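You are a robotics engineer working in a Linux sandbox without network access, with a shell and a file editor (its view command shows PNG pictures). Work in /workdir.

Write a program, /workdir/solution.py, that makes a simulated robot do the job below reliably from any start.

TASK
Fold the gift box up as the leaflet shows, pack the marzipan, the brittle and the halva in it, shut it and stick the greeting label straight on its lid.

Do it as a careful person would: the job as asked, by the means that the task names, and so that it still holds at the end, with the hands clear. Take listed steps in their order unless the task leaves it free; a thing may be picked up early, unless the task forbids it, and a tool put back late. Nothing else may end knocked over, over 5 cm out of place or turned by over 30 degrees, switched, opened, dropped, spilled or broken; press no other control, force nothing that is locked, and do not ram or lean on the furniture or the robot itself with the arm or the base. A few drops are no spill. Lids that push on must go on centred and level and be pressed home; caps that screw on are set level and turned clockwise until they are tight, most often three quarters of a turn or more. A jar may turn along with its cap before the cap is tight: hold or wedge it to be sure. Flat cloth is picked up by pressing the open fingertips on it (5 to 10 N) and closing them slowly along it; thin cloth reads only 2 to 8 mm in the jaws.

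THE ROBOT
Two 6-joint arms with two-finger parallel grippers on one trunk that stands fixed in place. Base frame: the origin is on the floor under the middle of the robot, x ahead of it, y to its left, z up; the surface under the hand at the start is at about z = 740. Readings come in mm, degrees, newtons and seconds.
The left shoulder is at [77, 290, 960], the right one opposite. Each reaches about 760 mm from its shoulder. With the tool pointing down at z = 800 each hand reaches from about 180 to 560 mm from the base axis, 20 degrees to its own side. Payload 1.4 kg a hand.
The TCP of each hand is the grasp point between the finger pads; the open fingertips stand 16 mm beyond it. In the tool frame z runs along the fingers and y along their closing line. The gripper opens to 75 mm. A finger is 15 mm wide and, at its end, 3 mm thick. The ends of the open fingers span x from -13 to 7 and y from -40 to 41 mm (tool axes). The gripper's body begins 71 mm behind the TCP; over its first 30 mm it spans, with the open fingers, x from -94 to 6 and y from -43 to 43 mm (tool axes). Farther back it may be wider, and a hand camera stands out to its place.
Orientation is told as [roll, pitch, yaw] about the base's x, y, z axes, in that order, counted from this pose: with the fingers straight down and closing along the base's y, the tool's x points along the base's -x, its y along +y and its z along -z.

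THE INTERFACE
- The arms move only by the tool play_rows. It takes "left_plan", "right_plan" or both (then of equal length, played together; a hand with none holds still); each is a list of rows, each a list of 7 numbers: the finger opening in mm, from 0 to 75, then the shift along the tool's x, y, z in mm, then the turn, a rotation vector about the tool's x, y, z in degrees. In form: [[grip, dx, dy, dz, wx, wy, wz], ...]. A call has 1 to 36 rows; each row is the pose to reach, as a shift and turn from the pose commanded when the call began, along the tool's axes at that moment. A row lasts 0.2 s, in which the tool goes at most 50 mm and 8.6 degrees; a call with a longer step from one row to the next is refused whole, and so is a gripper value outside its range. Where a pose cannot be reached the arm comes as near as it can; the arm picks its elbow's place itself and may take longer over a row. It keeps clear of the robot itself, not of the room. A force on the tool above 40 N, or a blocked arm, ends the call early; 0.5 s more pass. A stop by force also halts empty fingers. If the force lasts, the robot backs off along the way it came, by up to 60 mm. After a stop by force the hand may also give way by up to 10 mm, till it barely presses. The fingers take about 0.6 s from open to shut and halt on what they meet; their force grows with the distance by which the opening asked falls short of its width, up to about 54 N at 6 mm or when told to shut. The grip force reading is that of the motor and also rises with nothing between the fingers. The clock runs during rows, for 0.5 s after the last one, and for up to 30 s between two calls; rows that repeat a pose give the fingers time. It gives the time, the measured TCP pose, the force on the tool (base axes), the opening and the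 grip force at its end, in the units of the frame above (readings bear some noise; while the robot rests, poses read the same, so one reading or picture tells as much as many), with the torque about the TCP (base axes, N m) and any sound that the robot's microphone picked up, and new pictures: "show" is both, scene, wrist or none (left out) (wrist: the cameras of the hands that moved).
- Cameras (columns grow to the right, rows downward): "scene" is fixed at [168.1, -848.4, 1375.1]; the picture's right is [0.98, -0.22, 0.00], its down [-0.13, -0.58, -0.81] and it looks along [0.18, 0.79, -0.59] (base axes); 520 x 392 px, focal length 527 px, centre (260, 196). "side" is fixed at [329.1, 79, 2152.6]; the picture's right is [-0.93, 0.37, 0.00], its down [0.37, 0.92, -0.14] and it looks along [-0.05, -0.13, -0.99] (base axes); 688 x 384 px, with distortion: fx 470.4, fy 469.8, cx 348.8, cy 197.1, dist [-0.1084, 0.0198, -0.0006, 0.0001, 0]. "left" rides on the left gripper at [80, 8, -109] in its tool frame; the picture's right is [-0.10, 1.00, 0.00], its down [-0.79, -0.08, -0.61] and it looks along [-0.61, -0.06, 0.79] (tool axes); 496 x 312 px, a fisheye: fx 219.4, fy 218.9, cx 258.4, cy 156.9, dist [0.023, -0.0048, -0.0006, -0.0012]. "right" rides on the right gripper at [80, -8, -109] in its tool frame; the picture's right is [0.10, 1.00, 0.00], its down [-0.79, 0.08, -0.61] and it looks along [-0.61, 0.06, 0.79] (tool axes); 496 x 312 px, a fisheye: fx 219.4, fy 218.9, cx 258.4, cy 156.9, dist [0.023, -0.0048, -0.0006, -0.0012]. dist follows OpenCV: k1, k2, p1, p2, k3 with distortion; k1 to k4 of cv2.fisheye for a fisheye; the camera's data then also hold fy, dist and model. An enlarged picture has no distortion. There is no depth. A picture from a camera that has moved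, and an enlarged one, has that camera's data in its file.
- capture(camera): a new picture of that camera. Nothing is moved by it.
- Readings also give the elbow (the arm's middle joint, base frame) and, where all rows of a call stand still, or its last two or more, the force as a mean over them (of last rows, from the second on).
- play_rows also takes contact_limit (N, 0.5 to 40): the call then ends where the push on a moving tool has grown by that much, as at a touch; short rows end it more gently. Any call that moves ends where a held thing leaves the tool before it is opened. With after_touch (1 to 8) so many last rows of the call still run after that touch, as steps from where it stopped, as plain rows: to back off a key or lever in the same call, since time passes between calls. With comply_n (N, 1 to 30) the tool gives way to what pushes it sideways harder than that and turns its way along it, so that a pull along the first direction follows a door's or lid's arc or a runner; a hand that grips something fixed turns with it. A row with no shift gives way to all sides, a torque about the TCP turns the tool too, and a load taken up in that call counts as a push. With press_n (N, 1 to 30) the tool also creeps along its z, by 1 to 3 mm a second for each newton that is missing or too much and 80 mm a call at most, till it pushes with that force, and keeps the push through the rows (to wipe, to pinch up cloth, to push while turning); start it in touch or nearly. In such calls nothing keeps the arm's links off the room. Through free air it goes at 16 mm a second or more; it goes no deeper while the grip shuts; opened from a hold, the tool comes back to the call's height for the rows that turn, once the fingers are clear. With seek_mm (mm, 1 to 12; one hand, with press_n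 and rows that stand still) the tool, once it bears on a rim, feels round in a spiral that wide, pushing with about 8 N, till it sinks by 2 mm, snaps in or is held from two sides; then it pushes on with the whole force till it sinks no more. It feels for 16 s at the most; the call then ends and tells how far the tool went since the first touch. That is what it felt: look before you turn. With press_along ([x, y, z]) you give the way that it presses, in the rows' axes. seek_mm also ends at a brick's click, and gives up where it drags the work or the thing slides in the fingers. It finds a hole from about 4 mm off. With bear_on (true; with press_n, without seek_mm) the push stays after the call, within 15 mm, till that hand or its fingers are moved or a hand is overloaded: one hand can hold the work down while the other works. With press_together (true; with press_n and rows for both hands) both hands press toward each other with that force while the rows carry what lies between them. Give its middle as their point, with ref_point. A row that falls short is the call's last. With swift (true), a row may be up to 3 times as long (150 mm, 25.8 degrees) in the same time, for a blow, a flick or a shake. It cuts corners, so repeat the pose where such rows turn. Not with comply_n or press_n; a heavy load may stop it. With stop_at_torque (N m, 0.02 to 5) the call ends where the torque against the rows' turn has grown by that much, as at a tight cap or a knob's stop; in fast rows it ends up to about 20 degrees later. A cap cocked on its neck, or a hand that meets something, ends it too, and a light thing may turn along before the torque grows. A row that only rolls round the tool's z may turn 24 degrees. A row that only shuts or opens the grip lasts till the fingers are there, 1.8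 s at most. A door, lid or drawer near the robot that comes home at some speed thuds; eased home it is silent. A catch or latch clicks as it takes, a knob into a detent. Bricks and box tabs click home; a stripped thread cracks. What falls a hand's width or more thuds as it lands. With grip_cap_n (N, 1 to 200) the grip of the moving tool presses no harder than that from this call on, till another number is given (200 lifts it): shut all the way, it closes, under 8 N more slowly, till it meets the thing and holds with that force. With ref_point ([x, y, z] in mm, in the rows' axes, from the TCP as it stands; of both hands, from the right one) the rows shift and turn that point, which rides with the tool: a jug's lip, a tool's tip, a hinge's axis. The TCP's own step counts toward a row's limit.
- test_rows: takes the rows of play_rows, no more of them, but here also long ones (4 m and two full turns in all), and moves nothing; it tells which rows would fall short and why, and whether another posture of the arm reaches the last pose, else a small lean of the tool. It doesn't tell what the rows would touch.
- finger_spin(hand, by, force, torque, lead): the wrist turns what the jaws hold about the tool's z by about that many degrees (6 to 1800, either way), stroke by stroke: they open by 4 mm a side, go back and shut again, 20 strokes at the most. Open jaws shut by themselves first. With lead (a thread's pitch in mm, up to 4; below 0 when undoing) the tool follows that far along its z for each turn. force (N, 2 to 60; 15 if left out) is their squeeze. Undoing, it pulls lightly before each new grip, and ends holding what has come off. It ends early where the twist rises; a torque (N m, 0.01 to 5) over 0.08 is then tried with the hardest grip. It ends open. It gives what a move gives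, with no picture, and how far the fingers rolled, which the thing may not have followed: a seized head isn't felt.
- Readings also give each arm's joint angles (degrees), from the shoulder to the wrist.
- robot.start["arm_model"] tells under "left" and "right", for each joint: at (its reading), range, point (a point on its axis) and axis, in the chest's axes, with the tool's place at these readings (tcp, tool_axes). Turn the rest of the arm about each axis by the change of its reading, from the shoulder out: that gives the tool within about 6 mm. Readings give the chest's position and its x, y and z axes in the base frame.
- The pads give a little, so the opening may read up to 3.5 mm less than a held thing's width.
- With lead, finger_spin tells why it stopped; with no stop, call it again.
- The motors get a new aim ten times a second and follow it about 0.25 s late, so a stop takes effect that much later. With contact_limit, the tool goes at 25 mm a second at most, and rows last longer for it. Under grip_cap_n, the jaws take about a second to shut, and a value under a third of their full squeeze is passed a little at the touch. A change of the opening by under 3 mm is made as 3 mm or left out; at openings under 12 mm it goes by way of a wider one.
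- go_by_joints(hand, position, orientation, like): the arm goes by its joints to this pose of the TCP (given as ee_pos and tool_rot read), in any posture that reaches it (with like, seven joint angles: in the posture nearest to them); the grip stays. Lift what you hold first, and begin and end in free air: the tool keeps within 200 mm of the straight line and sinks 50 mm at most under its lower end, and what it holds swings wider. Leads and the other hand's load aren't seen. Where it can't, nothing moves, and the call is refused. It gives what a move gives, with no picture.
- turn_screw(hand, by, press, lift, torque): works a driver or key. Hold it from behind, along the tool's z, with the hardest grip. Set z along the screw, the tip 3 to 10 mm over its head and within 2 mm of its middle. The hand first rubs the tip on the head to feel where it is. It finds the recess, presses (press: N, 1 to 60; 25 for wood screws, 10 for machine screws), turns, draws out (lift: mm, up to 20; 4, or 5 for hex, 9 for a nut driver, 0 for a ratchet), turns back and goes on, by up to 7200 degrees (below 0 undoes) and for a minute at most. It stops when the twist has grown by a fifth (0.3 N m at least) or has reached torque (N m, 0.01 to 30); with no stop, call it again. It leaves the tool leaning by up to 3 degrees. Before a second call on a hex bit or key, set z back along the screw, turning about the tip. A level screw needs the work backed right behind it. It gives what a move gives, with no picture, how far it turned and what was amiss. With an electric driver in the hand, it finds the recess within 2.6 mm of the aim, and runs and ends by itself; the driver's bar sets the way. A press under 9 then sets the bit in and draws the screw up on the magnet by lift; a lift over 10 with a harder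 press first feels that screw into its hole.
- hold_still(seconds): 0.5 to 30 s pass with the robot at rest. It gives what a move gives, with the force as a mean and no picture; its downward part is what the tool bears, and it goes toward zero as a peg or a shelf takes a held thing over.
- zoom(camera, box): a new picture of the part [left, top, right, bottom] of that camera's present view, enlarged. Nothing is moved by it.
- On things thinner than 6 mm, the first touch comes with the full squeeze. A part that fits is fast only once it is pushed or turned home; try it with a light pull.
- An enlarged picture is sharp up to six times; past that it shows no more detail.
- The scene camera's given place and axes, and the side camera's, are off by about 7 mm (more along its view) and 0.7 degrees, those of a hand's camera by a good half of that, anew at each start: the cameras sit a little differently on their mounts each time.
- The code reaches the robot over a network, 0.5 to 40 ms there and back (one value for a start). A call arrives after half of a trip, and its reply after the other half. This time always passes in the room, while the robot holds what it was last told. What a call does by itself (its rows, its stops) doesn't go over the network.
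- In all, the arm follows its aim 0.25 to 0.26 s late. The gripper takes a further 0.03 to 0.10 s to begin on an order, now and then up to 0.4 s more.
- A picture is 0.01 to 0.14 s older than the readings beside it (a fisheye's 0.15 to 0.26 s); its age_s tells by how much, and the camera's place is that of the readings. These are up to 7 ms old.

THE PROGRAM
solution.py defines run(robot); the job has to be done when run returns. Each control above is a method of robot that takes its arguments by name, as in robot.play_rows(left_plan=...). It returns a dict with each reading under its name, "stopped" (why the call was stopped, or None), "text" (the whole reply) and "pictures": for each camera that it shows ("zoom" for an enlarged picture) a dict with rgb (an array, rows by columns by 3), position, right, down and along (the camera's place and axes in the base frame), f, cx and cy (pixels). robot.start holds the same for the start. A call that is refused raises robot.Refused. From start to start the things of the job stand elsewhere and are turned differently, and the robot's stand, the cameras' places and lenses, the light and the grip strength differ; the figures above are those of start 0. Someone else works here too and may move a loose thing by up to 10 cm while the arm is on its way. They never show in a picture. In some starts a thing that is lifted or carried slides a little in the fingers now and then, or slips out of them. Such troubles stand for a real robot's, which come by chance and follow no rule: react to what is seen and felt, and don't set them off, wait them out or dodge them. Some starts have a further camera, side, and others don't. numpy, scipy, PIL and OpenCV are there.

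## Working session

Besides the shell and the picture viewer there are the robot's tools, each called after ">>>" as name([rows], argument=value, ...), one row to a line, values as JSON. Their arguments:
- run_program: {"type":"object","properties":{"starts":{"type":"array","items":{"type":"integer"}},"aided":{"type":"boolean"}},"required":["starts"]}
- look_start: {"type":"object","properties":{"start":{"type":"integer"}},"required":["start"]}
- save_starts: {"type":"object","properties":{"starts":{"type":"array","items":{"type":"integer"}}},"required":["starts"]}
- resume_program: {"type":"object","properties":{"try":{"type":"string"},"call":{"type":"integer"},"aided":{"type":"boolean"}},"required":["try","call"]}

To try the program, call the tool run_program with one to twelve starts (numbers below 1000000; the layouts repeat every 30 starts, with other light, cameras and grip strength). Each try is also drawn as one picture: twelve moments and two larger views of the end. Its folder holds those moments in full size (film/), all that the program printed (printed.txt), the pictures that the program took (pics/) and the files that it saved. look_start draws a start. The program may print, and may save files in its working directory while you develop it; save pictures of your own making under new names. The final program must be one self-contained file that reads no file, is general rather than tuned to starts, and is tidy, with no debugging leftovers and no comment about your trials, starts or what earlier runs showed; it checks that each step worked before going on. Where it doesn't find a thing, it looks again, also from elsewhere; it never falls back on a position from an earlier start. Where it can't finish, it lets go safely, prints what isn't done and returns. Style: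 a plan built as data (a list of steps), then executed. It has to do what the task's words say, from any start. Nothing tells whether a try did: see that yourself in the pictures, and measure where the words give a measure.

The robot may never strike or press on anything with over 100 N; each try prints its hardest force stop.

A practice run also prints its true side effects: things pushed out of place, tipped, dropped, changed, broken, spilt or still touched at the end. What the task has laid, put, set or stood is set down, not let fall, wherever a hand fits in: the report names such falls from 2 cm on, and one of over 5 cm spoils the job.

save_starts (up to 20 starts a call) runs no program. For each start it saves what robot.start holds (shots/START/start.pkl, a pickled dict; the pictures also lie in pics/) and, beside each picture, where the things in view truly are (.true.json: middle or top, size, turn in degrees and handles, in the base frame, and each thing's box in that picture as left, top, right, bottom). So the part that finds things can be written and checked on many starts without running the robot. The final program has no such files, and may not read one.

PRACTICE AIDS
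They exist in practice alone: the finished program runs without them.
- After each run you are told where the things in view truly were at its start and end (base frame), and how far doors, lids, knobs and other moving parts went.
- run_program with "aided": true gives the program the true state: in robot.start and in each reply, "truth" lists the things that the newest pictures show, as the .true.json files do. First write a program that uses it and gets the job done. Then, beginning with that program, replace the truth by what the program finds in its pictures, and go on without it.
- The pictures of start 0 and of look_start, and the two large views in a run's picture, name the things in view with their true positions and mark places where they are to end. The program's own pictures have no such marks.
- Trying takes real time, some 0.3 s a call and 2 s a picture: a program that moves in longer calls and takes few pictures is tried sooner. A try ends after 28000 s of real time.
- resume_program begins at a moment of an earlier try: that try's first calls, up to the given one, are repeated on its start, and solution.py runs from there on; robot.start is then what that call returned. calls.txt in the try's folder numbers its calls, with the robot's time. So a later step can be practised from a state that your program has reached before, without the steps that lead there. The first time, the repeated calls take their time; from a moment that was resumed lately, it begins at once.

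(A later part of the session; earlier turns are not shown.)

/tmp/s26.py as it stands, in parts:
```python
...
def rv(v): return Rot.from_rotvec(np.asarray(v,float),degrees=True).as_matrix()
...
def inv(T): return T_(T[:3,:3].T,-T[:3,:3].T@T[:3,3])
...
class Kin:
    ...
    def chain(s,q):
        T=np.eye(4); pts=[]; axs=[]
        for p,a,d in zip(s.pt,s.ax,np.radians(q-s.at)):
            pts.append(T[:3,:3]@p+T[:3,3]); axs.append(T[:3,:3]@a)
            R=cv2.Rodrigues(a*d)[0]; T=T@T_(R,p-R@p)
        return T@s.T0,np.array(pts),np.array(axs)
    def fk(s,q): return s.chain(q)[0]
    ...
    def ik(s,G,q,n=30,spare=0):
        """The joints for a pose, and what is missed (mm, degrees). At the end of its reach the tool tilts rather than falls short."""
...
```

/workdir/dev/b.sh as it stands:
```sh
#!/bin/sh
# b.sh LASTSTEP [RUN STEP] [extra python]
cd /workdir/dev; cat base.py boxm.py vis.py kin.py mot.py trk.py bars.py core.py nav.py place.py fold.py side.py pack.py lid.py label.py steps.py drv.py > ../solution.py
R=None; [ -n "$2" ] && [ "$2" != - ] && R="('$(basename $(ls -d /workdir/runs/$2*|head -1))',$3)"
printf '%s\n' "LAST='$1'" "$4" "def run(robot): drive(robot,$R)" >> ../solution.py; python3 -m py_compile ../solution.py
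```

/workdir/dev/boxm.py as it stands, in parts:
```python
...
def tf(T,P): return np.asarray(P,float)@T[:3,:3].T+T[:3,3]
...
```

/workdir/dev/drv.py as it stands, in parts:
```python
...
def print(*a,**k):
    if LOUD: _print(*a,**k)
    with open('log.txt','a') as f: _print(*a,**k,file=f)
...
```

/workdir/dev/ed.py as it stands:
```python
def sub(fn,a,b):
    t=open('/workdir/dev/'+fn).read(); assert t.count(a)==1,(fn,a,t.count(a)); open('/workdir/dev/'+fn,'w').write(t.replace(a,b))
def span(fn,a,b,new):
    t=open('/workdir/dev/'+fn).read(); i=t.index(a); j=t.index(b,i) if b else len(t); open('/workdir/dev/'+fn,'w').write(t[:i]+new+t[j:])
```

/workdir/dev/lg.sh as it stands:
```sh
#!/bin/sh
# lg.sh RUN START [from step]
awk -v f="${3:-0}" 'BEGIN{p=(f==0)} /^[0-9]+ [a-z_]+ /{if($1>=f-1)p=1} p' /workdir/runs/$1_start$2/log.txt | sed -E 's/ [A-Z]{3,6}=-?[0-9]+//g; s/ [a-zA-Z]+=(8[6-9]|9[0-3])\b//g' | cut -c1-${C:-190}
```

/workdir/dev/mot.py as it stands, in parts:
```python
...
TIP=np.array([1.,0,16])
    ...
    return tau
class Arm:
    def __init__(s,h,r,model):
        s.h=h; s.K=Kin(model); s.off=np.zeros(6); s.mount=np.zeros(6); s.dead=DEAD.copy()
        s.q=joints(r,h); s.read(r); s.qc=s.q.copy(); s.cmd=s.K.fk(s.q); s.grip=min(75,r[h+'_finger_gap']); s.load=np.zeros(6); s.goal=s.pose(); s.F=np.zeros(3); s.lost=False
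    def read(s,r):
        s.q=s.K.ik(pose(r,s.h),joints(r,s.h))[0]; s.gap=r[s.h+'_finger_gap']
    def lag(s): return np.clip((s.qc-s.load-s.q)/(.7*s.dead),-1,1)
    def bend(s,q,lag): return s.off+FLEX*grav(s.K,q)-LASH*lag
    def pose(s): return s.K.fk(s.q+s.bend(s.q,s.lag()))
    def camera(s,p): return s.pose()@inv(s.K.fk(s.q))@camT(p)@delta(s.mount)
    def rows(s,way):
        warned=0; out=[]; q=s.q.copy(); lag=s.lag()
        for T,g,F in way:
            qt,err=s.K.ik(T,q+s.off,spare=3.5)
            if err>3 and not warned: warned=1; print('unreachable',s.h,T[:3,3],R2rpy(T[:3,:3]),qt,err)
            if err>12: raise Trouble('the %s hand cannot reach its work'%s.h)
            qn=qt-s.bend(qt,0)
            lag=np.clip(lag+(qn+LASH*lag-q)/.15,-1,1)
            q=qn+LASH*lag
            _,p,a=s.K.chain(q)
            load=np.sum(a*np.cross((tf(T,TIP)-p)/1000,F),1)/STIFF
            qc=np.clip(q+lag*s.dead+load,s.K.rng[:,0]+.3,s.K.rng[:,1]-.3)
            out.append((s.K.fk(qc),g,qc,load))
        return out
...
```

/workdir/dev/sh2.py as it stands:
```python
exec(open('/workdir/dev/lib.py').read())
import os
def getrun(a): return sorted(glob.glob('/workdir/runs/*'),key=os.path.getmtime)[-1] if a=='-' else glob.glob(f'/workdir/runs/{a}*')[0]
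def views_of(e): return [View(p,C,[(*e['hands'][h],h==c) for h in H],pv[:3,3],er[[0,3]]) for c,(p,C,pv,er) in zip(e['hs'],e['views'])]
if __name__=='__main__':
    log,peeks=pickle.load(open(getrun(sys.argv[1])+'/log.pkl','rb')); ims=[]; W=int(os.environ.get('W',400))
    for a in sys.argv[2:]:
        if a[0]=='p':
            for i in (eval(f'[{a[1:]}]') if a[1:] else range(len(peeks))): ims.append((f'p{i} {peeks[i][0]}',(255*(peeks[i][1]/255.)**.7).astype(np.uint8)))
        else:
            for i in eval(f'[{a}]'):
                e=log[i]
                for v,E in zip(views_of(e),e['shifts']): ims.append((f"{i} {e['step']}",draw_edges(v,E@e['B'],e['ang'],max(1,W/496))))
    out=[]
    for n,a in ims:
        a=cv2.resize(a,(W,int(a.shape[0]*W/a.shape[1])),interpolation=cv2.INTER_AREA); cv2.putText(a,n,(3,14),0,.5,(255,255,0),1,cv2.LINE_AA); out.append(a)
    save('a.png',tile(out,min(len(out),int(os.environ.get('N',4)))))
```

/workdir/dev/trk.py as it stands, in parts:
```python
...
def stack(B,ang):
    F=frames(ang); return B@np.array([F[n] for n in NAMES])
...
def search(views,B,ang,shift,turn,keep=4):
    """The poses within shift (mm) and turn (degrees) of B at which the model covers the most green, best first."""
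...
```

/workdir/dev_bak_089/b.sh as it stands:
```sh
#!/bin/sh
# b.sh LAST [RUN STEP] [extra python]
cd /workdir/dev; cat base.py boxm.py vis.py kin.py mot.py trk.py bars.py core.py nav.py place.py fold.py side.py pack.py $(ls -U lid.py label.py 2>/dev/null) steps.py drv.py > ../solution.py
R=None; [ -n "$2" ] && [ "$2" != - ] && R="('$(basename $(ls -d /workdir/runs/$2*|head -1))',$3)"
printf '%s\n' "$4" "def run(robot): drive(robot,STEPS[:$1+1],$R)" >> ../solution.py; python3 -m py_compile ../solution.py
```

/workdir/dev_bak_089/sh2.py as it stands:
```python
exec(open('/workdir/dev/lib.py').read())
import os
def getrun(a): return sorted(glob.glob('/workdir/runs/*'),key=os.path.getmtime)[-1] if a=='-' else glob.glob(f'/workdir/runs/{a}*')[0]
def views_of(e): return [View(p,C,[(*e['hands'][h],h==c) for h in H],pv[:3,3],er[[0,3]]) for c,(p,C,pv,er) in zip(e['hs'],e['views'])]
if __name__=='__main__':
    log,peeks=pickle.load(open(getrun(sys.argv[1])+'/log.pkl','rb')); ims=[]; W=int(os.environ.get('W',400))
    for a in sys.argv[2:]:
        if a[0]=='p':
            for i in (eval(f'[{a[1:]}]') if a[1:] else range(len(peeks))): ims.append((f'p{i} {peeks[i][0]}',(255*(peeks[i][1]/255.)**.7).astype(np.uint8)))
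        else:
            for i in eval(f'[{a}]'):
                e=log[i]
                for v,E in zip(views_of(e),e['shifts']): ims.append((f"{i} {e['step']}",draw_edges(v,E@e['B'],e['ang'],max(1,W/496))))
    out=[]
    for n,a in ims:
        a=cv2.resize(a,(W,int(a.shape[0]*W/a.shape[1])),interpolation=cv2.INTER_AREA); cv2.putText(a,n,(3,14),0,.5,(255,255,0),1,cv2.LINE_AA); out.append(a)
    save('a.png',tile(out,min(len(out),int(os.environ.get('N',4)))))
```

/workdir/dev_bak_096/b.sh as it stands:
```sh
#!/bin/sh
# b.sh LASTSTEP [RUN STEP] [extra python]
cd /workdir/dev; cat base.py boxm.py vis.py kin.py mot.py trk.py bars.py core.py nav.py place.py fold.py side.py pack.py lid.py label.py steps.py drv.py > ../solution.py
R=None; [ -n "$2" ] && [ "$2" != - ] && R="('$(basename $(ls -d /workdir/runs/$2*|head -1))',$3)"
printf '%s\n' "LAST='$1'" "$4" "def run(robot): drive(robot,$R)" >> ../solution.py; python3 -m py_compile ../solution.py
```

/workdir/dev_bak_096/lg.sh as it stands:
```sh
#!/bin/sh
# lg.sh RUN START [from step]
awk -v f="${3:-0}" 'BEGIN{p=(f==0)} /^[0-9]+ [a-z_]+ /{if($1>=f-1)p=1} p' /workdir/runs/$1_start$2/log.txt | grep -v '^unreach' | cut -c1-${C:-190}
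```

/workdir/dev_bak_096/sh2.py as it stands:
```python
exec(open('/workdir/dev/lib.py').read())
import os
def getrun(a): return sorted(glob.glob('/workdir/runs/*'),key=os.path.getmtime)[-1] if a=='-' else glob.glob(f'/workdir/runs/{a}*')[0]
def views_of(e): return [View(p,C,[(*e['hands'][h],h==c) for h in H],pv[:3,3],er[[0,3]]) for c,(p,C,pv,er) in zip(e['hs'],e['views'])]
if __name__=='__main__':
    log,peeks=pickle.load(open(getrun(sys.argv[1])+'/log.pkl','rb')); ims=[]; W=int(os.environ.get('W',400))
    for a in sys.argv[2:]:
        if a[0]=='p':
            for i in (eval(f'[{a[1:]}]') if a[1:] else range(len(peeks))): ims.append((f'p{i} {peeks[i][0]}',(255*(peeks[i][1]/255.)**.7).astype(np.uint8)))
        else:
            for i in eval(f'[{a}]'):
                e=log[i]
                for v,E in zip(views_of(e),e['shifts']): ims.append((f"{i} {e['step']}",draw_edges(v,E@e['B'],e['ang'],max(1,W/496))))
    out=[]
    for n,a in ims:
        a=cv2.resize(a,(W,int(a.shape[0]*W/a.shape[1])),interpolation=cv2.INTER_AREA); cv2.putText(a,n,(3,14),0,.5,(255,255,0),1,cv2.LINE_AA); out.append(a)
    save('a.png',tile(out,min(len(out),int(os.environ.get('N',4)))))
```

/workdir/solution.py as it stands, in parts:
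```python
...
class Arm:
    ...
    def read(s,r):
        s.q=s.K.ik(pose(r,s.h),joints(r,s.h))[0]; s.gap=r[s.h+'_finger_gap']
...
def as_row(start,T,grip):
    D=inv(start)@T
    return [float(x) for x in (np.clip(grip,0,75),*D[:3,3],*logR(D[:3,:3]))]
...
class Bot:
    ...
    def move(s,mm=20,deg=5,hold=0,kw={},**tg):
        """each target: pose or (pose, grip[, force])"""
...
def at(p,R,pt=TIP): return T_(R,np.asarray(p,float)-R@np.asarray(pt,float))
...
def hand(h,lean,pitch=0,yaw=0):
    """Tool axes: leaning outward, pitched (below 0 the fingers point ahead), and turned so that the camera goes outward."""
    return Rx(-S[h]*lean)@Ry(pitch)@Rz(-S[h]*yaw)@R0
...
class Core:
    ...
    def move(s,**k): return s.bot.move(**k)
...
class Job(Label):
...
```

```bash
cd /workdir && for s in 4 5 6; do echo "== $s"; C=150 dev/lg.sh 102 $s 3 | head -27; done
```

```text
== 4
2 find_things @ 36 397,-82,-30,0  
   drag to 291,-140,-5
   HITCH row 6 (row 6: the arm would meet the robot's body; short by 4.0 mm and 1.0 degrees) 414,24,759 309,-150,760
   HITCH row 1 (row 1: the arm would meet the robot's body; short by 21.0 mm and 4.0 degrees) 414,24,759 309,-150,760
   HITCH row 1 (row 1: the arm would meet the robot's body; short by 37.0 mm and 6.0 degrees) 408,22,759 306,-154,760
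   HITCH row 1 (row 1: the arm would meet the robot's body; short by 41.0 mm and 6.0 degrees) 401,20,759 303,-158,760
   HITCH row 1 (row 1: the arm would meet the robot's body; short by 45.0 mm and 7.0 degrees) 395,18,759 300,-162,760
   HITCH row 1 (row 1: the arm would meet the robot's body; short by 23.0 mm and 4.0 degrees) 388,15,759 297,-166,760
   HITCH row 1 (row 1: the arm would meet the robot's body; short by 26.0 mm and 4.0 degrees) 382,13,759 294,-170,760
fold the back wall up: row 1 (row 1: the arm would meet the robot's body; short by 26.0 mm and 4.0 degrees)
4 recover @ 60 395,-84,-30,0  
   drag to 290,-142,-5
   HITCH row 6 (row 6: the arm would meet the robot's body; short by 4.0 mm and 1.0 degrees) 412,22,759 308,-152,760
   HITCH row 1 (row 1: the arm would meet the robot's body; short by 9.0 mm and 3.0 degrees) 412,22,759 308,-152,760
   HITCH row 1 (row 1: the arm would meet the robot's body; short by 46.0 mm and 8.0 degrees) 406,20,759 305,-156,760
   HITCH row 1 (row 1: the arm would meet the robot's body; short by 42.0 mm and 6.0 degrees) 400,17,759 302,-160,760
   HITCH row 1 (row 1: the arm would meet the robot's body; short by 46.0 mm and 7.0 degrees) 393,15,759 299,-164,760
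   HITCH row 1 (row 1: the arm would meet the robot's body; short by 25.0 mm and 4.0 degrees) 387,13,759 296,-169,760
   HITCH row 1 (row 1: the arm would meet the robot's body; short by 27.0 mm and 4.0 degrees) 380,10,759 293,-173,760
fold the back wall up: row 1 (row 1: the arm would meet the robot's body; short by 27.0 mm and 4.0 degrees)
   HITCH row 4 (row 4: the arm would meet the robot's body; short by 3.0 mm and 0.0 degrees) 296,-157,774
6 recover @ 85 390,-86,-29,0  
   drag to 285,-134,-4
   HITCH row 1 (row 1: the arm would meet the robot's body; short by 11.0 mm and 3.0 degrees) 408,18,759 307,-157,760
   HITCH row 1 (row 1: the arm would meet the robot's body; short by 38.0 mm and 6.0 degrees) 401,17,759 304,-161,760
   HITCH row 1 (row 1: the arm would meet the robot's body; short by 37.0 mm and 6.0 degrees) 395,15,759 301,-164,760
   HITCH row 1 (row 1: the arm would meet the robot's body; short by 41.0 mm and 6.0 degrees) 389,13,759 298,-168,760
== 5
2 find_things @ 32 242,-21,-2,0  
3 drag_blank @ 35 242,-21,-2,0  
4 prise_back_ears @ 44 244,-23,-1,0  earBL=18 earBR=18
   to 410,10,-10
5 raise_back @ 50 397,6,-7,0 earBL=53 earBR=60
   held 398,5,-7 earBR=14 e-2,-2,2 e1,1,-1
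   held 376,7,-10 back=138 e-9,-2,4 e0,0,-2
6 crease_back @ 72 407,8,-10,0 earBL=14 earBR=6
7 lift_front @ 83 411,5,-8,0  back=76 earBL=14 earBR=6 front=20
   held 411,5,-8  back=76 earBL=14 earBR=6 earFL=-7 earFR=-7 front=138 e1,1,-0 e1,3,-0
8 crease_front @ 93 411,5,-8,0 earBL=14 earBR=6
   held 411,5,-8  back=76 earBL=14 earBR=6 earFR=153 front=78 e-3,3,3 e-6,0,-3
9 crease_ear right F @ 107 411,5,-8,0  back=76 earBL=14 front=78
   held 412,5,-8  back=70 earBL=14 earBR=149 front=78 e-4,4,3 e1,2,1
10 crease_ear right B @ 121 412,5,-8,0  back=70 earBL=14 earFR=83 front=78
   held 413,4,-8  back=70 earBL=14 earFL=151 earFR=83 front=80 e-1,1,-1 e-4,-1,-1
11 crease_ear left F @ 137 413,4,-8,0 back=70 earFR=83 front=78
   held 414,4,-8  back=74 earBL=23 earFR=83 front=78 e1,0,0 e-2,-0,0
12 crease_ear left B @ 151 414,4,-8,0 back=74 earFR=83 front=78
   held 415,5,-8  back=66 earBL=23 earFR=83 front=78 e0,0,1 e-4,-2,-0
13 crease_ear left B @ 165 415,5,-8,0 back=66 earFR=83 front=78
   held 415,5,-8  back=63 earBL=23 earFR=83 front=78 e-0,-1,-0 e-3,-1,-0
14 crease_ear left B @ 179 415,5,-8,0 back=63 earFR=83 front=78
GIVEUP 14crease_ear it has been tried 3 times
== 6
2 find_things @ 35 304,100,32,0  
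   drag to 273,86,28
   HITCH row 1 (row 1: the arm would meet the robot's body; short by 33.0 mm and 3.0 degrees) 199,221,914 359,-28,914
   HITCH row 1 (row 1: the arm would meet the robot's body; short by 33.0 mm and 2.0 degrees) 215,213,886 358,-10,886
   HITCH row 1 (row 1: the arm would meet the robot's body; short by 33.0 mm and 2.0 degrees) 231,206,859 357,8,857
   HITCH row 1 (row 1: the arm would meet the robot's body; short by 44.0 mm and 2.0 degrees) 246,198,831 357,27,829
   HITCH row 1 (row 1: the arm would meet the robot's body; short by 38.0 mm and 2.0 degrees) 246,198,808 356,27,807
   HITCH row 1 (row 1: the arm would meet the robot's body; short by 42.0 mm and 2.0 degrees) 246,198,786 356,27,784
fold the back wall up: row 1 (row 1: the arm would meet the robot's body; short by 42.0 mm and 2.0 degrees)
4 recover @ 54 304,100,32,0  
   drag to 274,86,28
   HITCH row 2 (row 2: the arm would meet the robot's body; short by 5.0 mm and 1.0 degrees) 246,197,773 358,25,771
   HITCH row 1 (row 1: the arm would meet the robot's body; short by 11.0 mm and 1.0 degrees) 245,196,767 357,25,765
   HITCH row 1 (row 1: the arm would meet the robot's body; short by 16.0 mm and 0.0 degrees) 245,196,761 357,24,758
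   HITCH row 1 (row 1: the arm would meet the robot's body; short by 27.0 mm and 3.0 degrees) 245,196,761 357,24,758
   HITCH row 1 (row 1: the arm would meet the robot's body; short by 32.0 mm and 5.0 degrees) 244,194,761 354,22,758
   HITCH row 1 (row 1: the arm would meet the robot's body; short by 33.0 mm and 5.0 degrees) 243,193,761 352,20,758
   HITCH row 1 (row 1: the arm would meet the robot's body; short by 34.0 mm and 5.0 degrees) 242,191,761 350,17,758
   HITCH row 1 (row 1: the arm would meet the robot's body; short by 34.0 mm and 5.0 degrees) 241,190,761 347,15,758
   HITCH row 1 (row 1: the arm would meet the robot's body; short by 35.0 mm and 5.0 degrees) 240,189,761 345,13,758
fold the back wall up: row 1 (row 1: the arm would meet the robot's body; short by 35.0 mm and 5.0 degrees)
6 recover @ 80 293,87,30,0  
   drag to 274,94,26
   HITCH row 1 (row 1: the arm would meet the robot's body; short by 34.0 mm and 3.0 degrees) 194,213,914 346,-41,914
   HITCH row 1 (row 1: the arm would meet the robot's body; short by 33.0 mm and 2.0 degrees) 209,205,886 346,-24,885
   HITCH row 1 (row 1: the arm would meet the robot's body; short by 48.0 mm and 3.0 degrees) 223,196,858 346,-7,857
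   HITCH row 1 (row 1: the arm would meet the robot's body; short by 43.0 mm and 2.0 degrees) 238,188,830 346,11,829
```

```bash
cd /workdir && dev/b.sh x - - && python3 - <<'E'
t=open('/workdir/solution.py').read().split("def run(robot)")[0]
t+='''
def run(robot):
    s=Job(robot); rng=np.random.default_rng(0); out=[]
    s.move(mm=40,deg=8,hold=2,right=at([300,-520,950],hand('right',0,0,0)),left=at([380,200,900],hand('left',15,-5,30)))
    for i in range(700):
        y,z=rng.uniform(-40,380),rng.uniform(742,860); o=rng.uniform([-10,-45,-40],[55,30,105]); R=hand('left',*o)
        A=at([400,y,z],R); B=at([100,y,z],R)
        r=robot.test_rows(left_plan=[as_row(s.arm['left'].cmd,T,30) for T in (A,B)])
        out.append((y,z,o,r['text']))
    pickle.dump((out,robot.start['arm_model']),open('guard.pkl','wb'))
'''
open('/workdir/solution.py','w').write(t)
E
```

```text
(no output)
```

>>> run_program(starts=[3], aided=true)

```text
start 3: the program ran to its end; ended at 9 s after 701 calls; force stops 0; side effects: none; picture: runs/103_start3/film.png
truly, at the start (base frame, mm): gift box middle [235.0, -115.0, 741.0], turned -93.0 degrees; marzipan middle [410.0, 258.0, 757.0], turned 89.0 degrees; gift box inside top [239.0, -115.0, 743.0], turned -93.0 degrees; brittle middle [328.0, 255.0, 756.0], turned 93.0 degrees; halva middle [246.0, 251.0, 757.0], turned 97.0 degrees; greeting label middle [377.0, -392.0, 815.0], turned -105.0 degrees; gift box back wall middle [328.0, -120.0, 741.0], turned to -0.0 degrees (shut 90.0, open 0.0); gift box left inner wall middle [246.0, 84.0, 741.0], turned to 0.0 degrees (shut 90.0, open 0.0); gift box left wall top middle [244.0, 50.0, 741.0], turned to 0.0 degrees (shut 90.0, open 0.0); gift box right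 back ear middle [320.0, -242.0, 741.0], turned to 0.0 degrees (shut 90.0, open 0.0); gift box left back ear middle [333.0, 2.0, 741.0], turned to 0.0 degrees (shut 90.0, open 0.0); gift box lid middle [419.0, -125.0, 741.0], turned to -0.0 degrees (shut 90.0, open 0.0); gift box left outer wall middle [242.0, 15.0, 741.0], turned to 0.0 degrees (shut 90.0, open 0.0); gift box right outer wall middle [228.0, -245.0, 741.0], turned to 0.0 degrees (shut 90.0, open 0.0); gift box right lid wing middle [414.0, -235.0, 741.0], turned to 0.0 degrees (shut 90.0, open 0.0); sweets board middle [328.0, 255.0, 744.0], turned 93.0 degrees
truly, at the end (base frame, mm): gift box middle [235.0, -115.0, 741.0], turned -93.0 degrees; marzipan middle [410.0, 258.0, 757.0], turned 89.0 degrees; gift box inside top [239.0, -115.0, 743.0], turned -93.0 degrees; brittle middle [328.0, 255.0, 756.0], turned 93.0 degrees; halva middle [246.0, 251.0, 757.0], turned 97.0 degrees; greeting label middle [377.0, -392.0, 815.0], turned -105.0 degrees; sweets board middle [328.0, 255.0, 744.0], turned 93.0 degrees; gift box left inner wall middle [246.0, 84.0, 741.0], turned to 0.0 degrees (shut 90.0, open 0.0); label feeder middle [416.0, -403.0, 777.0], turned -105.0 degrees; gift box left wall top middle [244.0, 50.0, 741.0], turned to 0.0 degrees (shut 90.0, open 0.0); gift box left back ear middle [333.0, 2.0, 741.0], turned to 0.0 degrees (shut 90.0, open 0.0); gift box left lid wing middle [426.0, -15.0, 741.0], turned to 0.0 degrees (shut 90.0, open 0.0); gift box left outer wall middle [242.0, 15.0, 741.0], turned to 0.0 degrees (shut 90.0, open 0.0); gift box right inner wall middle [224.0, -314.0, 741.0], turned to 0.0 degrees (shut 90.0, open 0.0); gift box right wall top middle [226.0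, -279.0, 741.0], turned to 0.0 degrees (shut 90.0, open 0.0); gift box left front ear middle [150.0, 13.0, 741.0], turned to -0.0 degrees (shut 90.0, open 0.0)
truly, parts that move: gift box back wall turns from 90 (shut) to 0 (open) degrees: -0 at the start, -0 to -0 on the way, -0 at the end; gift box left inner wall turns from 90 (shut) to 0 (open) degrees: 0 at the start, 0 to 0 on the way, 0 at the end; gift box left wall top turns from 90 (shut) to 0 (open) degrees: 0 at the start, 0 to 0 on the way, 0 at the end; gift box right back ear turns from 90 (shut) to 0 (open) degrees: 0 at the start, 0 to 0 on the way, 0 at the end; gift box left back ear turns from 90 (shut) to 0 (open) degrees: 0 at the start, 0 to 0 on the way, 0 at the end; gift box lid turns from 90 (shut) to 0 (open) degrees: -0 at the start, -0 to -0 on the way, -0 at the end; gift box left outer wall turns from 90 (shut) to 0 (open) degrees: 0 at the start, 0 to 0 on the way, 0 at the end; gift box right outer wall turns from 90 (shut) to 0 (open) degrees: 0 at the start, 0 to 0 on the way, 0 at the end
```

```bash
cd /workdir && python3 - <<'E'
import pickle,re,collections
out,m=pickle.load(open('runs/103_start3/guard.pkl','rb'))
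c=collections.Counter(re.sub(r'-?\d+\.?\d*','#',t)[:260] for *_,t in out)
for k,v in c.most_common(8): print(v,k)
E
cat dev/kin.py | cut -c1-200
```

```text
610 left hand would fall short: row # (row #: the arm would meet the robot's body; short by # mm and # degrees; no clear posture reaches the last pose from here)
46 left hand would fall short: row #, # (row #: joint # at its end (# is at the shoulder); short by # mm and # degrees; no clear posture reaches the last pose from here)
40 left hand would fall short: row # (row #: joint # at its end (# is at the shoulder); short by # mm and # degrees; no clear posture reaches the last pose from here)
4 left hand would fall short: row # (row #: joint #, # at its end (# is at the shoulder); short by # mm and # degrees; no clear posture reaches the last pose from here)
JOINTS=(0,1,3,4,5,6)
class Kin:
    def __init__(s,m,chest=960.):
        s.at=np.array(m['at'])[list(JOINTS)]; s.rng=np.array(m['range'])[list(JOINTS)]
        s.pt=np.array(m['point'])[list(JOINTS)]+[0,0,chest]; s.ax=np.array(m['axis'])[list(JOINTS)]
        s.ax/=np.linalg.norm(s.ax,axis=1)[:,None]
        u,_,v=np.linalg.svd(np.array(m['tool_axes']).T)
        s.T0=T_(u@v,np.array(m['tcp'])+[0,0,chest])
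    def chain(s,q):
        T=np.eye(4); pts=[]; axs=[]
        for p,a,d in zip(s.pt,s.ax,np.radians(q-s.at)):
            pts.append(T[:3,:3]@p+T[:3,3]); axs.append(T[:3,:3]@a)
            R=cv2.Rodrigues(a*d)[0]; T=T@T_(R,p-R@p)
        return T@s.T0,np.array(pts),np.array(axs)
    def fk(s,q): return s.chain(q)[0]
    def jac(s,q):
        T,p,a=s.chain(q)
        return T,np.vstack([np.radians(np.cross(a,T[:3,3]-p)).T,a.T])
    def ik(s,G,q,n=30,spare=0):
        """The joints for a pose, and what is missed (mm, degrees). At the end of its reach the tool tilts rather than falls short."""
        q=np.array(q,float); w=np.array([1,1,1,.6,.6,.6]); low,high=s.rng[:,0]+spare*np.array([1,1,6,1,1,1]),s.rng[:,1]-spare
        for _ in range(n):
            T,J=s.jac(q); e=np.r_[G[:3,3]-T[:3,3],np.degrees(cv2.Rodrigues(G[:3,:3]@T[:3,:3].T)[0][:,0])]; J=J*w[:,None]
            for _ in range(3):
                d=np.linalg.solve(J.T@J+.02*np.eye(6),J.T@(e*w)); stuck=((q<=low)&(d<0))|((q>=high)&(d>0))
                if not stuck.any(): break
                J[:,stuck]=0
            q=np.clip(q+d*min(1,12/max(1e-9,np.abs(d).max())),low,high)
            if np.abs(d).max()<.005: break
        return q,np.linalg.norm(e[:3])+np.linalg.norm(e[3:])/4
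def joints(r,h): return np.array(r[h+'_joint angles'])[list(JOINTS)]
```

```bash
cd /workdir && cat > dev/gfit.py <<'E'
import os,sys
for f in ('base','boxm','vis','kin','mot','trk','core'): exec(open(f'/workdir/dev/{f}.py').read())
from scipy.optimize import least_squares
out,m=pickle.load(open('/workdir/runs/103_start3/guard.pkl','rb')); K=Kin(m['left']); D=[]
for y,z,o,t in out:
    k=re.search(r"row 2 \(row 2: the arm would meet the robot's body; short by (\S+) mm and (\S+) deg",t)
    if k and float(k[2])<1.5:
        T=at([100+float(k[1]),y,z],hand('left',*o)); bearing=np.degrees(np.arctan2(T[1,3]-300,T[0,3]-60))
        q,e=min((K.ik(T,[15-bearing,45,75,50,90,roll],50,0) for roll in (-50,50)),key=lambda t:t[1])
        D.append((T,K.chain(q)[1],o,e))
pickle.dump(D,open('/workdir/dev/guard_d.pkl','wb'))
print(len(D),np.percentile([d[3] for d in D],[50,90,99]))
for name,p in dict(tip=TIP,cam=[90,0,-120],wrist=[-44,0,-200],rail=[-94,0,-70],body=[-44,0,-120]).items():
    P=np.array([tf(d[0],p) for d in D]); print(name,np.percentile(P[:,0],[0,5,25,50,75]))
for j in (2,3,4,5): print('joint',j,np.percentile([d[1][j][0] for d in D],[0,5,25,50]),tf(inv(D[0][0]),D[0][1][j]))
import matplotlib
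E
python3 dev/gfit.py 2>&1 | tail -12
```

```text
cam [ 25.2  76.5 125.  167.9 179. ]
wrist [ 63.  138.4 188.8 231.2 267.1]
rail [174.7 209.5 247.1 275.7 298.8]
body [119.6 179.7 212.7 240.7 265.3]
joint 2 [-159.3  -29.5   64.6  110.9] [  29.5  189.5 -420.1]
joint 3 [ 85.2 135.9 179.4 223. ] [ -17.6   36.9 -224.8]
joint 4 [ 90.8 174.5 223.6 266.7] [ -76.1   23.  -166.3]
joint 5 [111.8 174.8 209.1 240.8] [ -44.1    0.  -131. ]
Traceback (most recent call last):
  File "/workdir/dev/gfit.py", line 16, in <module>
    import matplotlib
ModuleNotFoundError: No module named 'matplotlib'
```

```bash
cd /workdir && cat > dev/gfit2.py <<'E'
for f in ('base','boxm','vis','kin','mot','trk','core'): exec(open(f'/workdir/dev/{f}.py').read())
D=pickle.load(open('/workdir/dev/guard_d.pkl','rb')); print(len(D))
img=np.full((620,1500,3),255,np.uint8)
for d in D:
    c=tf(d[0],[90,0,-120]); col=tuple(int(v) for v in cv2.applyColorMap(np.uint8([[np.clip((c[2]-740)*255/280,0,255)]]),cv2.COLORMAP_JET)[0,0])
    cv2.circle(img,(int(100+c[1]*1.1),int(560-c[0]*2)),3,col,-1)
    cv2.circle(img,(int(700+(c[2]-740)*2.5),int(560-c[0]*2)),3,(0,0,0) if abs(c[1])<120 else (0,160,255) if c[1]<260 else (0,0,255),-1)
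for x in range(0,260,50): cv2.putText(img,str(x),(0,560-x*2),0,.5,(0,0,0)); cv2.line(img,(30,560-x*2),(1500,560-x*2),(220,220,220))
for y in range(0,500,100): cv2.putText(img,str(y),(int(100+y*1.1),610),0,.5,(0,0,0))
for z in range(740,1050,40): cv2.putText(img,str(z),(int(700+(z-740)*2.5),610),0,.5,(0,0,0))
cv2.imwrite('/workdir/v/a.png',cv2.resize(img,None,fx=.75,fy=.75,interpolation=cv2.INTER_AREA))
E
python3 dev/gfit2.py
```

```text
610
```

View /workdir/v/a.png

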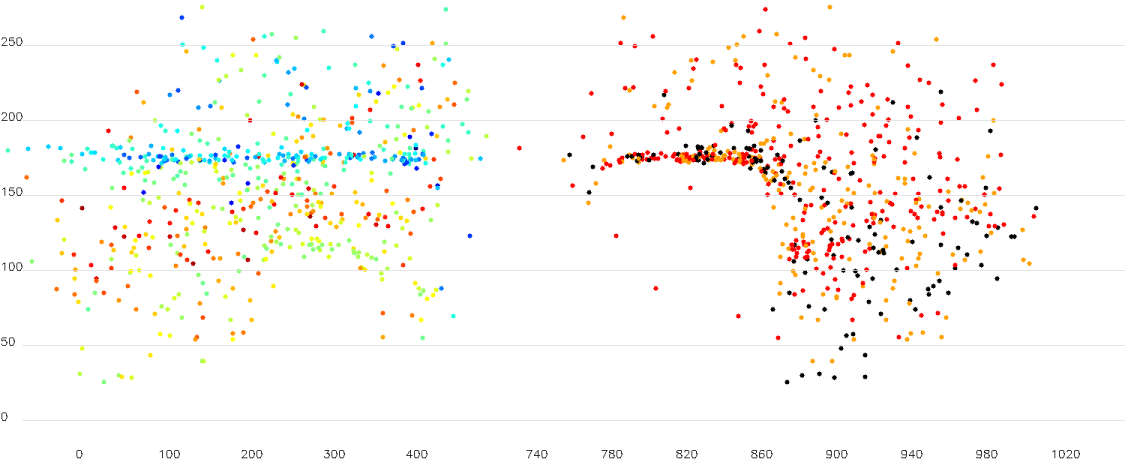

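```bash
cd /workdir && cat > dev/gfit3.py <<'E'
for f in ('base','boxm','vis','kin','mot','trk','core'): exec(open(f'/workdir/dev/{f}.py').read())
from scipy.optimize import least_squares
D=pickle.load(open('/workdir/dev/guard_d.pkl','rb')); T=np.array([d[0] for d in D]); J=np.array([d[1] for d in D])
def beam(P,x0,z1,z2,y1):
    d=np.stack([P[...,0]-x0,np.maximum(z1-P[...,2],P[...,2]-z2),np.abs(P[...,1])-y1],-1)
    return np.linalg.norm(np.maximum(d,0),axis=-1)+np.minimum(d.max(-1),0)
def post(P,x,r,z2):
    d=np.stack([np.hypot(P[...,0]-x,np.abs(P[...,1])-290)-r,P[...,2]-z2],-1)
    return np.linalg.norm(np.maximum(d,0),axis=-1)+np.minimum(d.max(-1),0)
def clear(p,parts=False):
    sp=p[7:].reshape(-1,4); P=np.einsum('nij,kj->nki',T[:,:3,:3],sp[:,:3])+T[:,None,:3,3]
    c=np.concatenate([beam(P,*p[:4])-sp[:,3],post(P,*p[4:7])-sp[:,3]],1)
    return c if parts else c.min(1)
p0=np.r_[130,790,845,430, 77,50,1000, 85,8,-110,35, -44,0,-80,60, -44,0,-150,55, -44,0,-220,55, 0,0,-20,35, 0,35,-70,30, 0,-35,-70,30]
for sc in (20,8,3):
    r=least_squares(lambda p:np.r_[clear(p),(p-p0)*.01],p0 if sc==20 else r.x,loss='soft_l1',f_scale=sc)
p=r.x; print(p[:7]); print(p[7:].reshape(-1,4)); c=clear(p); print(np.percentile(c,[1,5,25,50,75,95,99])); print(np.bincount(clear(p,True).argmin(1),minlength=14).reshape(2,-1))
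for i in np.argsort(-np.abs(c))[:12]: print(round(c[i]),tf(T[i],TIP),D[i][2],J[i][3])
E
python3 dev/gfit3.py
```

```text
[ 150.   803.8  850.6  416.3   43.5   50.  1009.4]
[[  86.     6.9 -121.1   30.6]
 [ -75.3  -36.1  -59.3   43.9]
 [ -44.8    3.3 -170.5   48.9]
 [ -50.     8.  -219.2   44.9]
 [   0.6  -35.9    3.2   26.1]
 [ -36.9   42.4  -37.4   62.7]
 [  -5.7  -41.5  -51.6   38.9]]
[-7.9 -4.2 -1.5 -0.1  1.5  6.3 13.3]
[[185  30   3   0 156  76 125]
 [ 32   0   2   1   0   0   0]]
20 [259.  275.7 836.5] [ -2.5 -15.   11.4] [ 236.6  262.5 1095.3]
18 [200.  182.2 854.9] [42.5 10.8  3. ] [ 295.5  295.4 1054.3]
18 [234.  280.1 842.8] [-1.4 -6.2 17.3] [ 249.5  263.7 1102. ]
16 [220.  240.  809.6] [ 24.1  -0.7 -24.5] [ 263.1  332.5 1042.6]
16 [258.  345.3 833.3] [ 39.9 -38.1 -24.5] [ 182.1  473.8 1024.6]
14 [266.  284.8 838.9] [ 15.9 -22.9   0.2] [ 210.9  330.2 1086.6]
13 [254.  222.4 847.8] [ 13.8 -19.   -2. ] [ 210.6  273.2 1097.9]
13 [179.  -21.  857.2] [ 19.6  18.7 -15.7] [ 276.7   45.7 1076.7]
-13 [187.  132.7 847.5] [45.9 -5.  14.7] [ 188.6  264.9 1053.7]
12 [194.  226.3 800.6] [0.6 5.5 6.1] [ 262.1  221.1 1051.5]
11 [178.  199.9 839.7] [ -8.7   8.7 -10.7] [ 262.2  174.  1085. ]
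11 [250.  352.1 805.8] [  6.9 -26.3 -11.7] [ 185.9  370.4 1055.7]
```

```bash
cd /workdir && cat >> dev/gfit3.py <<'E'
print('--- symmetric')
def clear2(p,parts=False):
    sp=p[7:].reshape(-1,4); sp=np.vstack([sp,sp[1:]*[1,-1,1,1]]); P=np.einsum('nij,kj->nki',T[:,:3,:3],sp[:,:3])+T[:,None,:3,3]
    c=np.concatenate([beam(P,*p[:4])-sp[:,3],post(P,*p[4:7])-sp[:,3]],1)
    return c if parts else c.min(1)
p0=np.r_[150,804,851,416, 45,50,1000, 86,7,-121,30, -5,40,-55,40, -75,36,-59,44, 0,30,3,26, -44,5,-180,50]
for sc in (20,8,3):
    r=least_squares(lambda p:np.r_[clear2(p),(p-p0)*.01],p0 if sc==20 else r.x,loss='soft_l1',f_scale=sc)
p=r.x; print(p[:7]); print(p[7:].reshape(-1,4)); c=clear2(p); print(np.percentile(c,[1,5,25,50,75,95,99])); print(np.bincount(clear2(p,True).argmin(1),minlength=18).reshape(2,-1))
E
python3 dev/gfit3.py | sed -n '/symm/,$p'
```

```text
--- symmetric
[148.6 802.6 851.4 417.5  35.7  56.8 990.5]
[[  88.3    6.2 -122.1   29.7]
 [  -6.1   45.2  -52.    37. ]
 [ -78.4   34.2  -59.4   46.5]
 [   2.    38.7    2.7   24.8]
 [ -47.4   -0.  -189.4   53.7]]
[-7.3 -4.2 -1.6 -0.   1.6  5.  13.1]
[[179  48   0  49   3 118  30 147   0]
 [ 34   0   0   0   2   0   0   0   0]]
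```

```bash
cd /workdir && python3 - <<'E'
exec(open('/workdir/dev/ed.py').read())
sub('mot.py',"class Arm:\n",'''# The hand as balls (tool frame: middle and radius), for keeping it clear of the robot's crossbeam and shoulders.
BALLS=np.array([(x,side*y,z,r) for x,y,z,r in ((88,6,-122,30),(-6,45,-52,37),(-78,34,-59,46),(2,39,3,25),(-47,0,-189,54)) for side in (1,-1)])
def body_room(T):
    x,y,z=tf(T,BALLS[:,:3]).T; y=np.abs(y)
    def beyond(*d): return np.linalg.norm(np.maximum(d,0),axis=0)+np.minimum(np.max(d,0),0)
    return (np.minimum(beyond(x-149,np.abs(z-827)-24,y-418),beyond(np.hypot(x-36,y-290)-57,z-990))-BALLS[:,3]).min()
def shun_body(T,room=6):
    """The pose tilted about the fingertips, by 20 degrees at most, till it is clear of the robot."""
    for _ in range(20):
        if body_room(T)>room: break
        slope=np.array([body_room(at(tf(T,TIP),rv(e)@T[:3,:3]))-body_room(T) for e in np.eye(3)])
        T=at(tf(T,TIP),rv(slope/(np.linalg.norm(slope)+1e-6))@T[:3,:3])
    return T
class Arm:
''')
sub('mot.py',"out.append((s.K.fk(qc),g,qc,load))","out.append((shun_body(s.K.fk(qc)),g,qc,load))")
E
dev/b.sh 'lift_front' 102_start1 6 "MAXT=0; WATCH=('front',); trace_moves(size=70,at=(-110,-58,15),cams=('scene','right'))
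_f=Dev.follow
def follow(s,ways,**k):
    if len(ways.get('right',''))<8: return _f(s,ways,**k)
    for i in range(0,12,2): _f(s,{'right':ways['right'][i:i+2]},mm=6)
    raise Finished
Dev.follow=follow"
```

```text
(no output)
```

>>> resume_program(try="102_start1", call=76, aided=true)

```text
start 1: the program ran to its end; ended at 151 s after 46 calls; force stops 0; side effects: eid box is still touched; picture: runs/104_start1/film.png
truly, at the start (base frame, mm): gift box middle [379.0, -35.0, 741.0], turned -93.0 degrees; marzipan middle [504.0, 319.0, 757.0], turned -117.0 degrees; gift box inside top [383.0, -35.0, 743.0], turned -93.0 degrees; brittle middle [580.0, 286.0, 756.0], turned -113.0 degrees; halva middle [655.0, 254.0, 757.0], turned -109.0 degrees; greeting label middle [468.0, -422.0, 815.0], turned -89.0 degrees; gift box right front ear middle [281.0, -152.0, 741.0], turned to -0.0 degrees (shut 90.0, open 0.0); gift box front wall middle [286.0, -30.0, 741.0], turned to 0.0 degrees (shut 90.0, open 0.0); gift box right outer wall middle [372.0, -164.0, 741.0], turned to 0.0 degrees (shut 90.0, open 0.0); gift box right wall top middle [370.0, -199.0, 741.0], turned to 0.0 degrees (shut 90.0, open 0.0); gift box right inner wall middle [369.0, -233.0, 741.0], turned to 0.0 degrees (shut 90.0, open 0.0); gift box right back ear middle [464.0, -162.0, 741.0], turned to 0.0 degrees (shut 90.0, open 0.0); gift box back wall middle [472.0, -39.0, 741.0], turned to -0.0 degrees (shut 90.0, open 0.0); gift box left front ear middle [294.0, 92.0, 741.0], turned to -0.0 degrees (shut 90.0, open 0.0); gift box left outer wall middle [386.0, 95.0, 741.0], turned to 0.0 degrees (shut 90.0, open 0.0); gift box left wall top middle [387.0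, 130.0, 741.0], turned to 0.0 degrees (shut 90.0, open 0.0)
truly, at the end (base frame, mm): gift box middle [407.0, -8.0, 741.0], turned -89.0 degrees; marzipan middle [504.0, 319.0, 757.0], turned -117.0 degrees; gift box inside top [411.0, -8.0, 743.0], turned -89.0 degrees; brittle middle [580.0, 286.0, 756.0], turned -113.0 degrees; halva middle [655.0, 254.0, 757.0], turned -109.0 degrees; greeting label middle [468.0, -422.0, 815.0], turned -89.0 degrees; gift box back wall middle [475.0, -6.0, 773.0], turned to 78.5 degrees (shut 90.0, open 0.0); gift box front wall middle [314.0, -9.0, 742.0], turned to 0.3 degrees (shut 90.0, open 0.0); gift box left outer wall middle [405.0, 122.0, 742.0], turned to 0.4 degrees (shut 90.0, open 0.0); gift box left back ear middle [468.0, 115.0, 772.0], turned to 10.7 degrees (shut 90.0, open 0.0); gift box right front ear middle [318.0, -132.0, 742.0], turned to 0.2 degrees (shut 90.0, open 0.0); gift box right outer wall middle [410.0, -138.0, 742.0], turned to 0.4 degrees (shut 90.0, open 0.0); gift box lid middle [493.0, -6.0, 862.0], turned to -0.0 degrees (shut 90.0, open 0.0); gift box left wall top middle [404.0, 157.0, 742.0], turned to 0.9 degrees (shut 90.0, open 0.0); gift box left front ear middle [313.0, 113.0, 742.0], turned to 1.0 degrees (shut 90.0, open 0.0); gift box right wall top middle [410.0, -172.0, 742.0], turned to 0.9 degrees (shut 90.0, open 0.0)
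truly, parts that move: gift box right front ear turns from 90 (shut) to 0 (open) degrees: -0 at the start, -0 to 0.2 on the way, 0.2 at the end; gift box front wall turns from 90 (shut) to 0 (open) degrees: 0 at the start, 0 to 1.3 on the way, 0.3 at the end; gift box right outer wall turns from 90 (shut) to 0 (open) degrees: 0 at the start, 0 to 0.4 on the way, 0.4 at the end; gift box right wall top turns from 90 (shut) to 0 (open) degrees: 0 at the start, 0 to 1 on the way, 0.9 at the end; gift box right inner wall turns from 90 (shut) to 0 (open) degrees: 0 at the start, 0 to 1.2 on the way, 1.1 at the end; gift box right back ear turns from 90 (shut) to 0 (open) degrees: 0 at the start, 0 to 60.2 on the way, 2.4 at the end; gift box back wall turns from 90 (shut) to 0 (open) degrees: -0 at the start, -0.1 to 139.6 on the way, 78.5 at the end; gift box left front ear turns from 90 (shut) to 0 (open) degrees: -0 at the start, -0 to 4.1 on the way, 1 at the end
END 7lift_front 122 []
```

```bash
cd /workdir && C=170 dev/lg.sh 104 1; W=400 N=3 python3 dev/sh2.py 104 p3,4,5,6,7,8
```

```text
   mv 79 404,-7,1 57,-416,74,0,0 l:11,28,103 e-9,12,-9  front=1
   mv 83 404,-7,1 57,-416,74,0,0 l:16,19,26 e-4,3,-5  front=1
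   mv 88 404,-8,1 57,-415,74,0,0 l:13,21,-1 e-7,5,-2  front=1
   mv 92 405,-8,1 56,-415,74,0,0 r:-114,-61,29 e-1,-2,-5  front=1
   mv 97 405,-8,1 56,-415,74,0,0 r:-119,-65,5 e-5,-6,-0  front=1
   mv 101 405,-8,1 56,-415,74,0,0 r:-114,-67,4 e-14,-8,-1  front=1
   mv 105 405,-8,1 56,-415,74,0,0 r:-112,-67,5 e-13,-9,0  front=1
   mv 109 407,-8,1 54,-415,74,0,0 r:-63,-33,45 e33,25,20  front=0
   mv 113 407,-8,1 54,-415,74,0,0 r:-57,-38,58 e28,20,18  front=0
   mv 117 407,-8,1 54,-415,74,0,0 r:-58,-49,54 e12,9,6  front=0
   mv 121 407,-8,1 54,-415,74,0,0 r:-47,-56,53 e3,3,0  front=0
```

View /workdir/v/a.png

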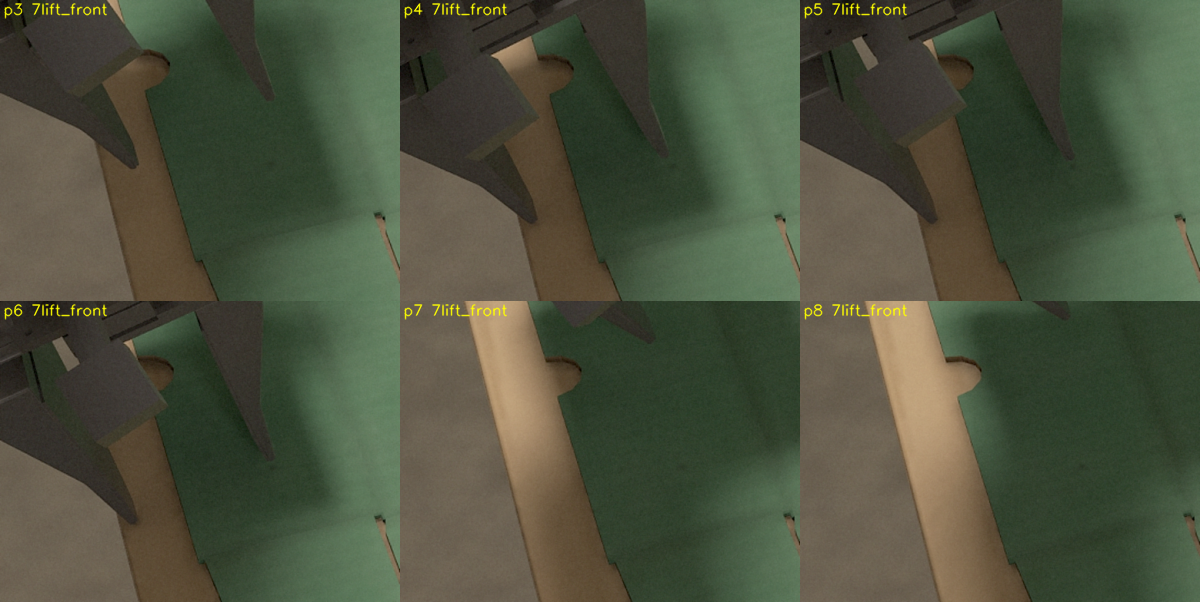

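>>> resume_program(try="102_start3", call=94, aided=true)

```text
start 3: the program ran to its end; ended at 184 s after 46 calls; force stops 1, the hardest at 40 N; side effects: eid box is still touched; picture: runs/105_start3/film.png
truly, at the start (base frame, mm): gift box middle [235.0, -115.0, 741.0], turned -93.0 degrees; marzipan middle [410.0, 258.0, 757.0], turned 89.0 degrees; gift box inside top [239.0, -115.0, 743.0], turned -93.0 degrees; brittle middle [328.0, 255.0, 756.0], turned 93.0 degrees; halva middle [246.0, 251.0, 757.0], turned 97.0 degrees; greeting label middle [377.0, -392.0, 815.0], turned -105.0 degrees; gift box back wall middle [328.0, -120.0, 741.0], turned to -0.0 degrees (shut 90.0, open 0.0); gift box left inner wall middle [246.0, 84.0, 741.0], turned to 0.0 degrees (shut 90.0, open 0.0); gift box left wall top middle [244.0, 50.0, 741.0], turned to 0.0 degrees (shut 90.0, open 0.0); gift box right back ear middle [320.0, -242.0, 741.0], turned to 0.0 degrees (shut 90.0, open 0.0); gift box left back ear middle [333.0, 2.0, 741.0], turned to 0.0 degrees (shut 90.0, open 0.0); gift box lid middle [419.0, -125.0, 741.0], turned to -0.0 degrees (shut 90.0, open 0.0); gift box left outer wall middle [242.0, 15.0, 741.0], turned to 0.0 degrees (shut 90.0, open 0.0); gift box right outer wall middle [228.0, -245.0, 741.0], turned to 0.0 degrees (shut 90.0, open 0.0); gift box right lid wing middle [414.0, -235.0, 741.0], turned to 0.0 degrees (shut 90.0, open 0.0); sweets board middle [328.0, 255.0, 744.0], turned 93.0 degrees
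truly, at the end (base frame, mm): gift box middle [386.0, -71.0, 741.0], turned -87.0 degrees; marzipan middle [410.0, 258.0, 757.0], turned 89.0 degrees; gift box inside top [390.0, -71.0, 743.0], turned -87.0 degrees; brittle middle [328.0, 255.0, 756.0], turned 93.0 degrees; halva middle [246.0, 251.0, 757.0], turned 97.0 degrees; greeting label middle [377.0, -392.0, 815.0], turned -105.0 degrees; gift box back wall middle [455.0, -68.0, 772.0], turned to 76.2 degrees (shut 90.0, open 0.0); gift box left back ear middle [443.0, 54.0, 772.0], turned to 11.9 degrees (shut 90.0, open 0.0); gift box left outer wall middle [380.0, 59.0, 742.0], turned to 0.0 degrees (shut 90.0, open 0.0); gift box front wall middle [294.0, -76.0, 741.0], turned to 0.0 degrees (shut 90.0, open 0.0); gift box right front ear middle [301.0, -198.0, 742.0], turned to 0.9 degrees (shut 90.0, open 0.0); gift box right outer wall middle [393.0, -201.0, 742.0], turned to 0.2 degrees (shut 90.0, open 0.0); gift box left wall top middle [378.0, 94.0, 742.0], turned to 0.9 degrees (shut 90.0, open 0.0); gift box lid middle [477.0, -67.0, 861.0], turned to -0.1 degrees (shut 90.0, open 0.0); gift box left front ear middle [289.0, 47.0, 742.0], turned to 1.0 degrees (shut 90.0, open 0.0); gift box left lid wing middle [472.0, 44.0, 862.0], turned to -0.7 degrees (shut 90.0, open 0.0)
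truly, parts that move: gift box back wall turns from 90 (shut) to 0 (open) degrees: -0 at the start, -0.1 to 138.3 on the way, 76.2 at the end; gift box left inner wall turns from 90 (shut) to 0 (open) degrees: 0 at the start, 0 to 0.5 on the way, 0.5 at the end; gift box left wall top turns from 90 (shut) to 0 (open) degrees: 0 at the start, 0 to 1.3 on the way, 0.9 at the end; gift box right back ear turns from 90 (shut) to 0 (open) degrees: 0 at the start, 0 to 60.8 on the way, 5.1 at the end; gift box left back ear turns from 90 (shut) to 0 (open) degrees: 0 at the start, -5.9 to 60.9 on the way, 11.9 at the end; gift box lid turns from 90 (shut) to 0 (open) degrees: -0 at the start, -0.2 to -0 on the way, -0.1 at the end; gift box left outer wall turns from 90 (shut) to 0 (open) degrees: 0 at the start, -0.3 to 4.4 on the way, 0 at the end; gift box right outer wall turns from 90 (shut) to 0 (open) degrees: 0 at the start, 0 to 1.9 on the way, 0.2 at the end
END 7lift_front 122 []
```

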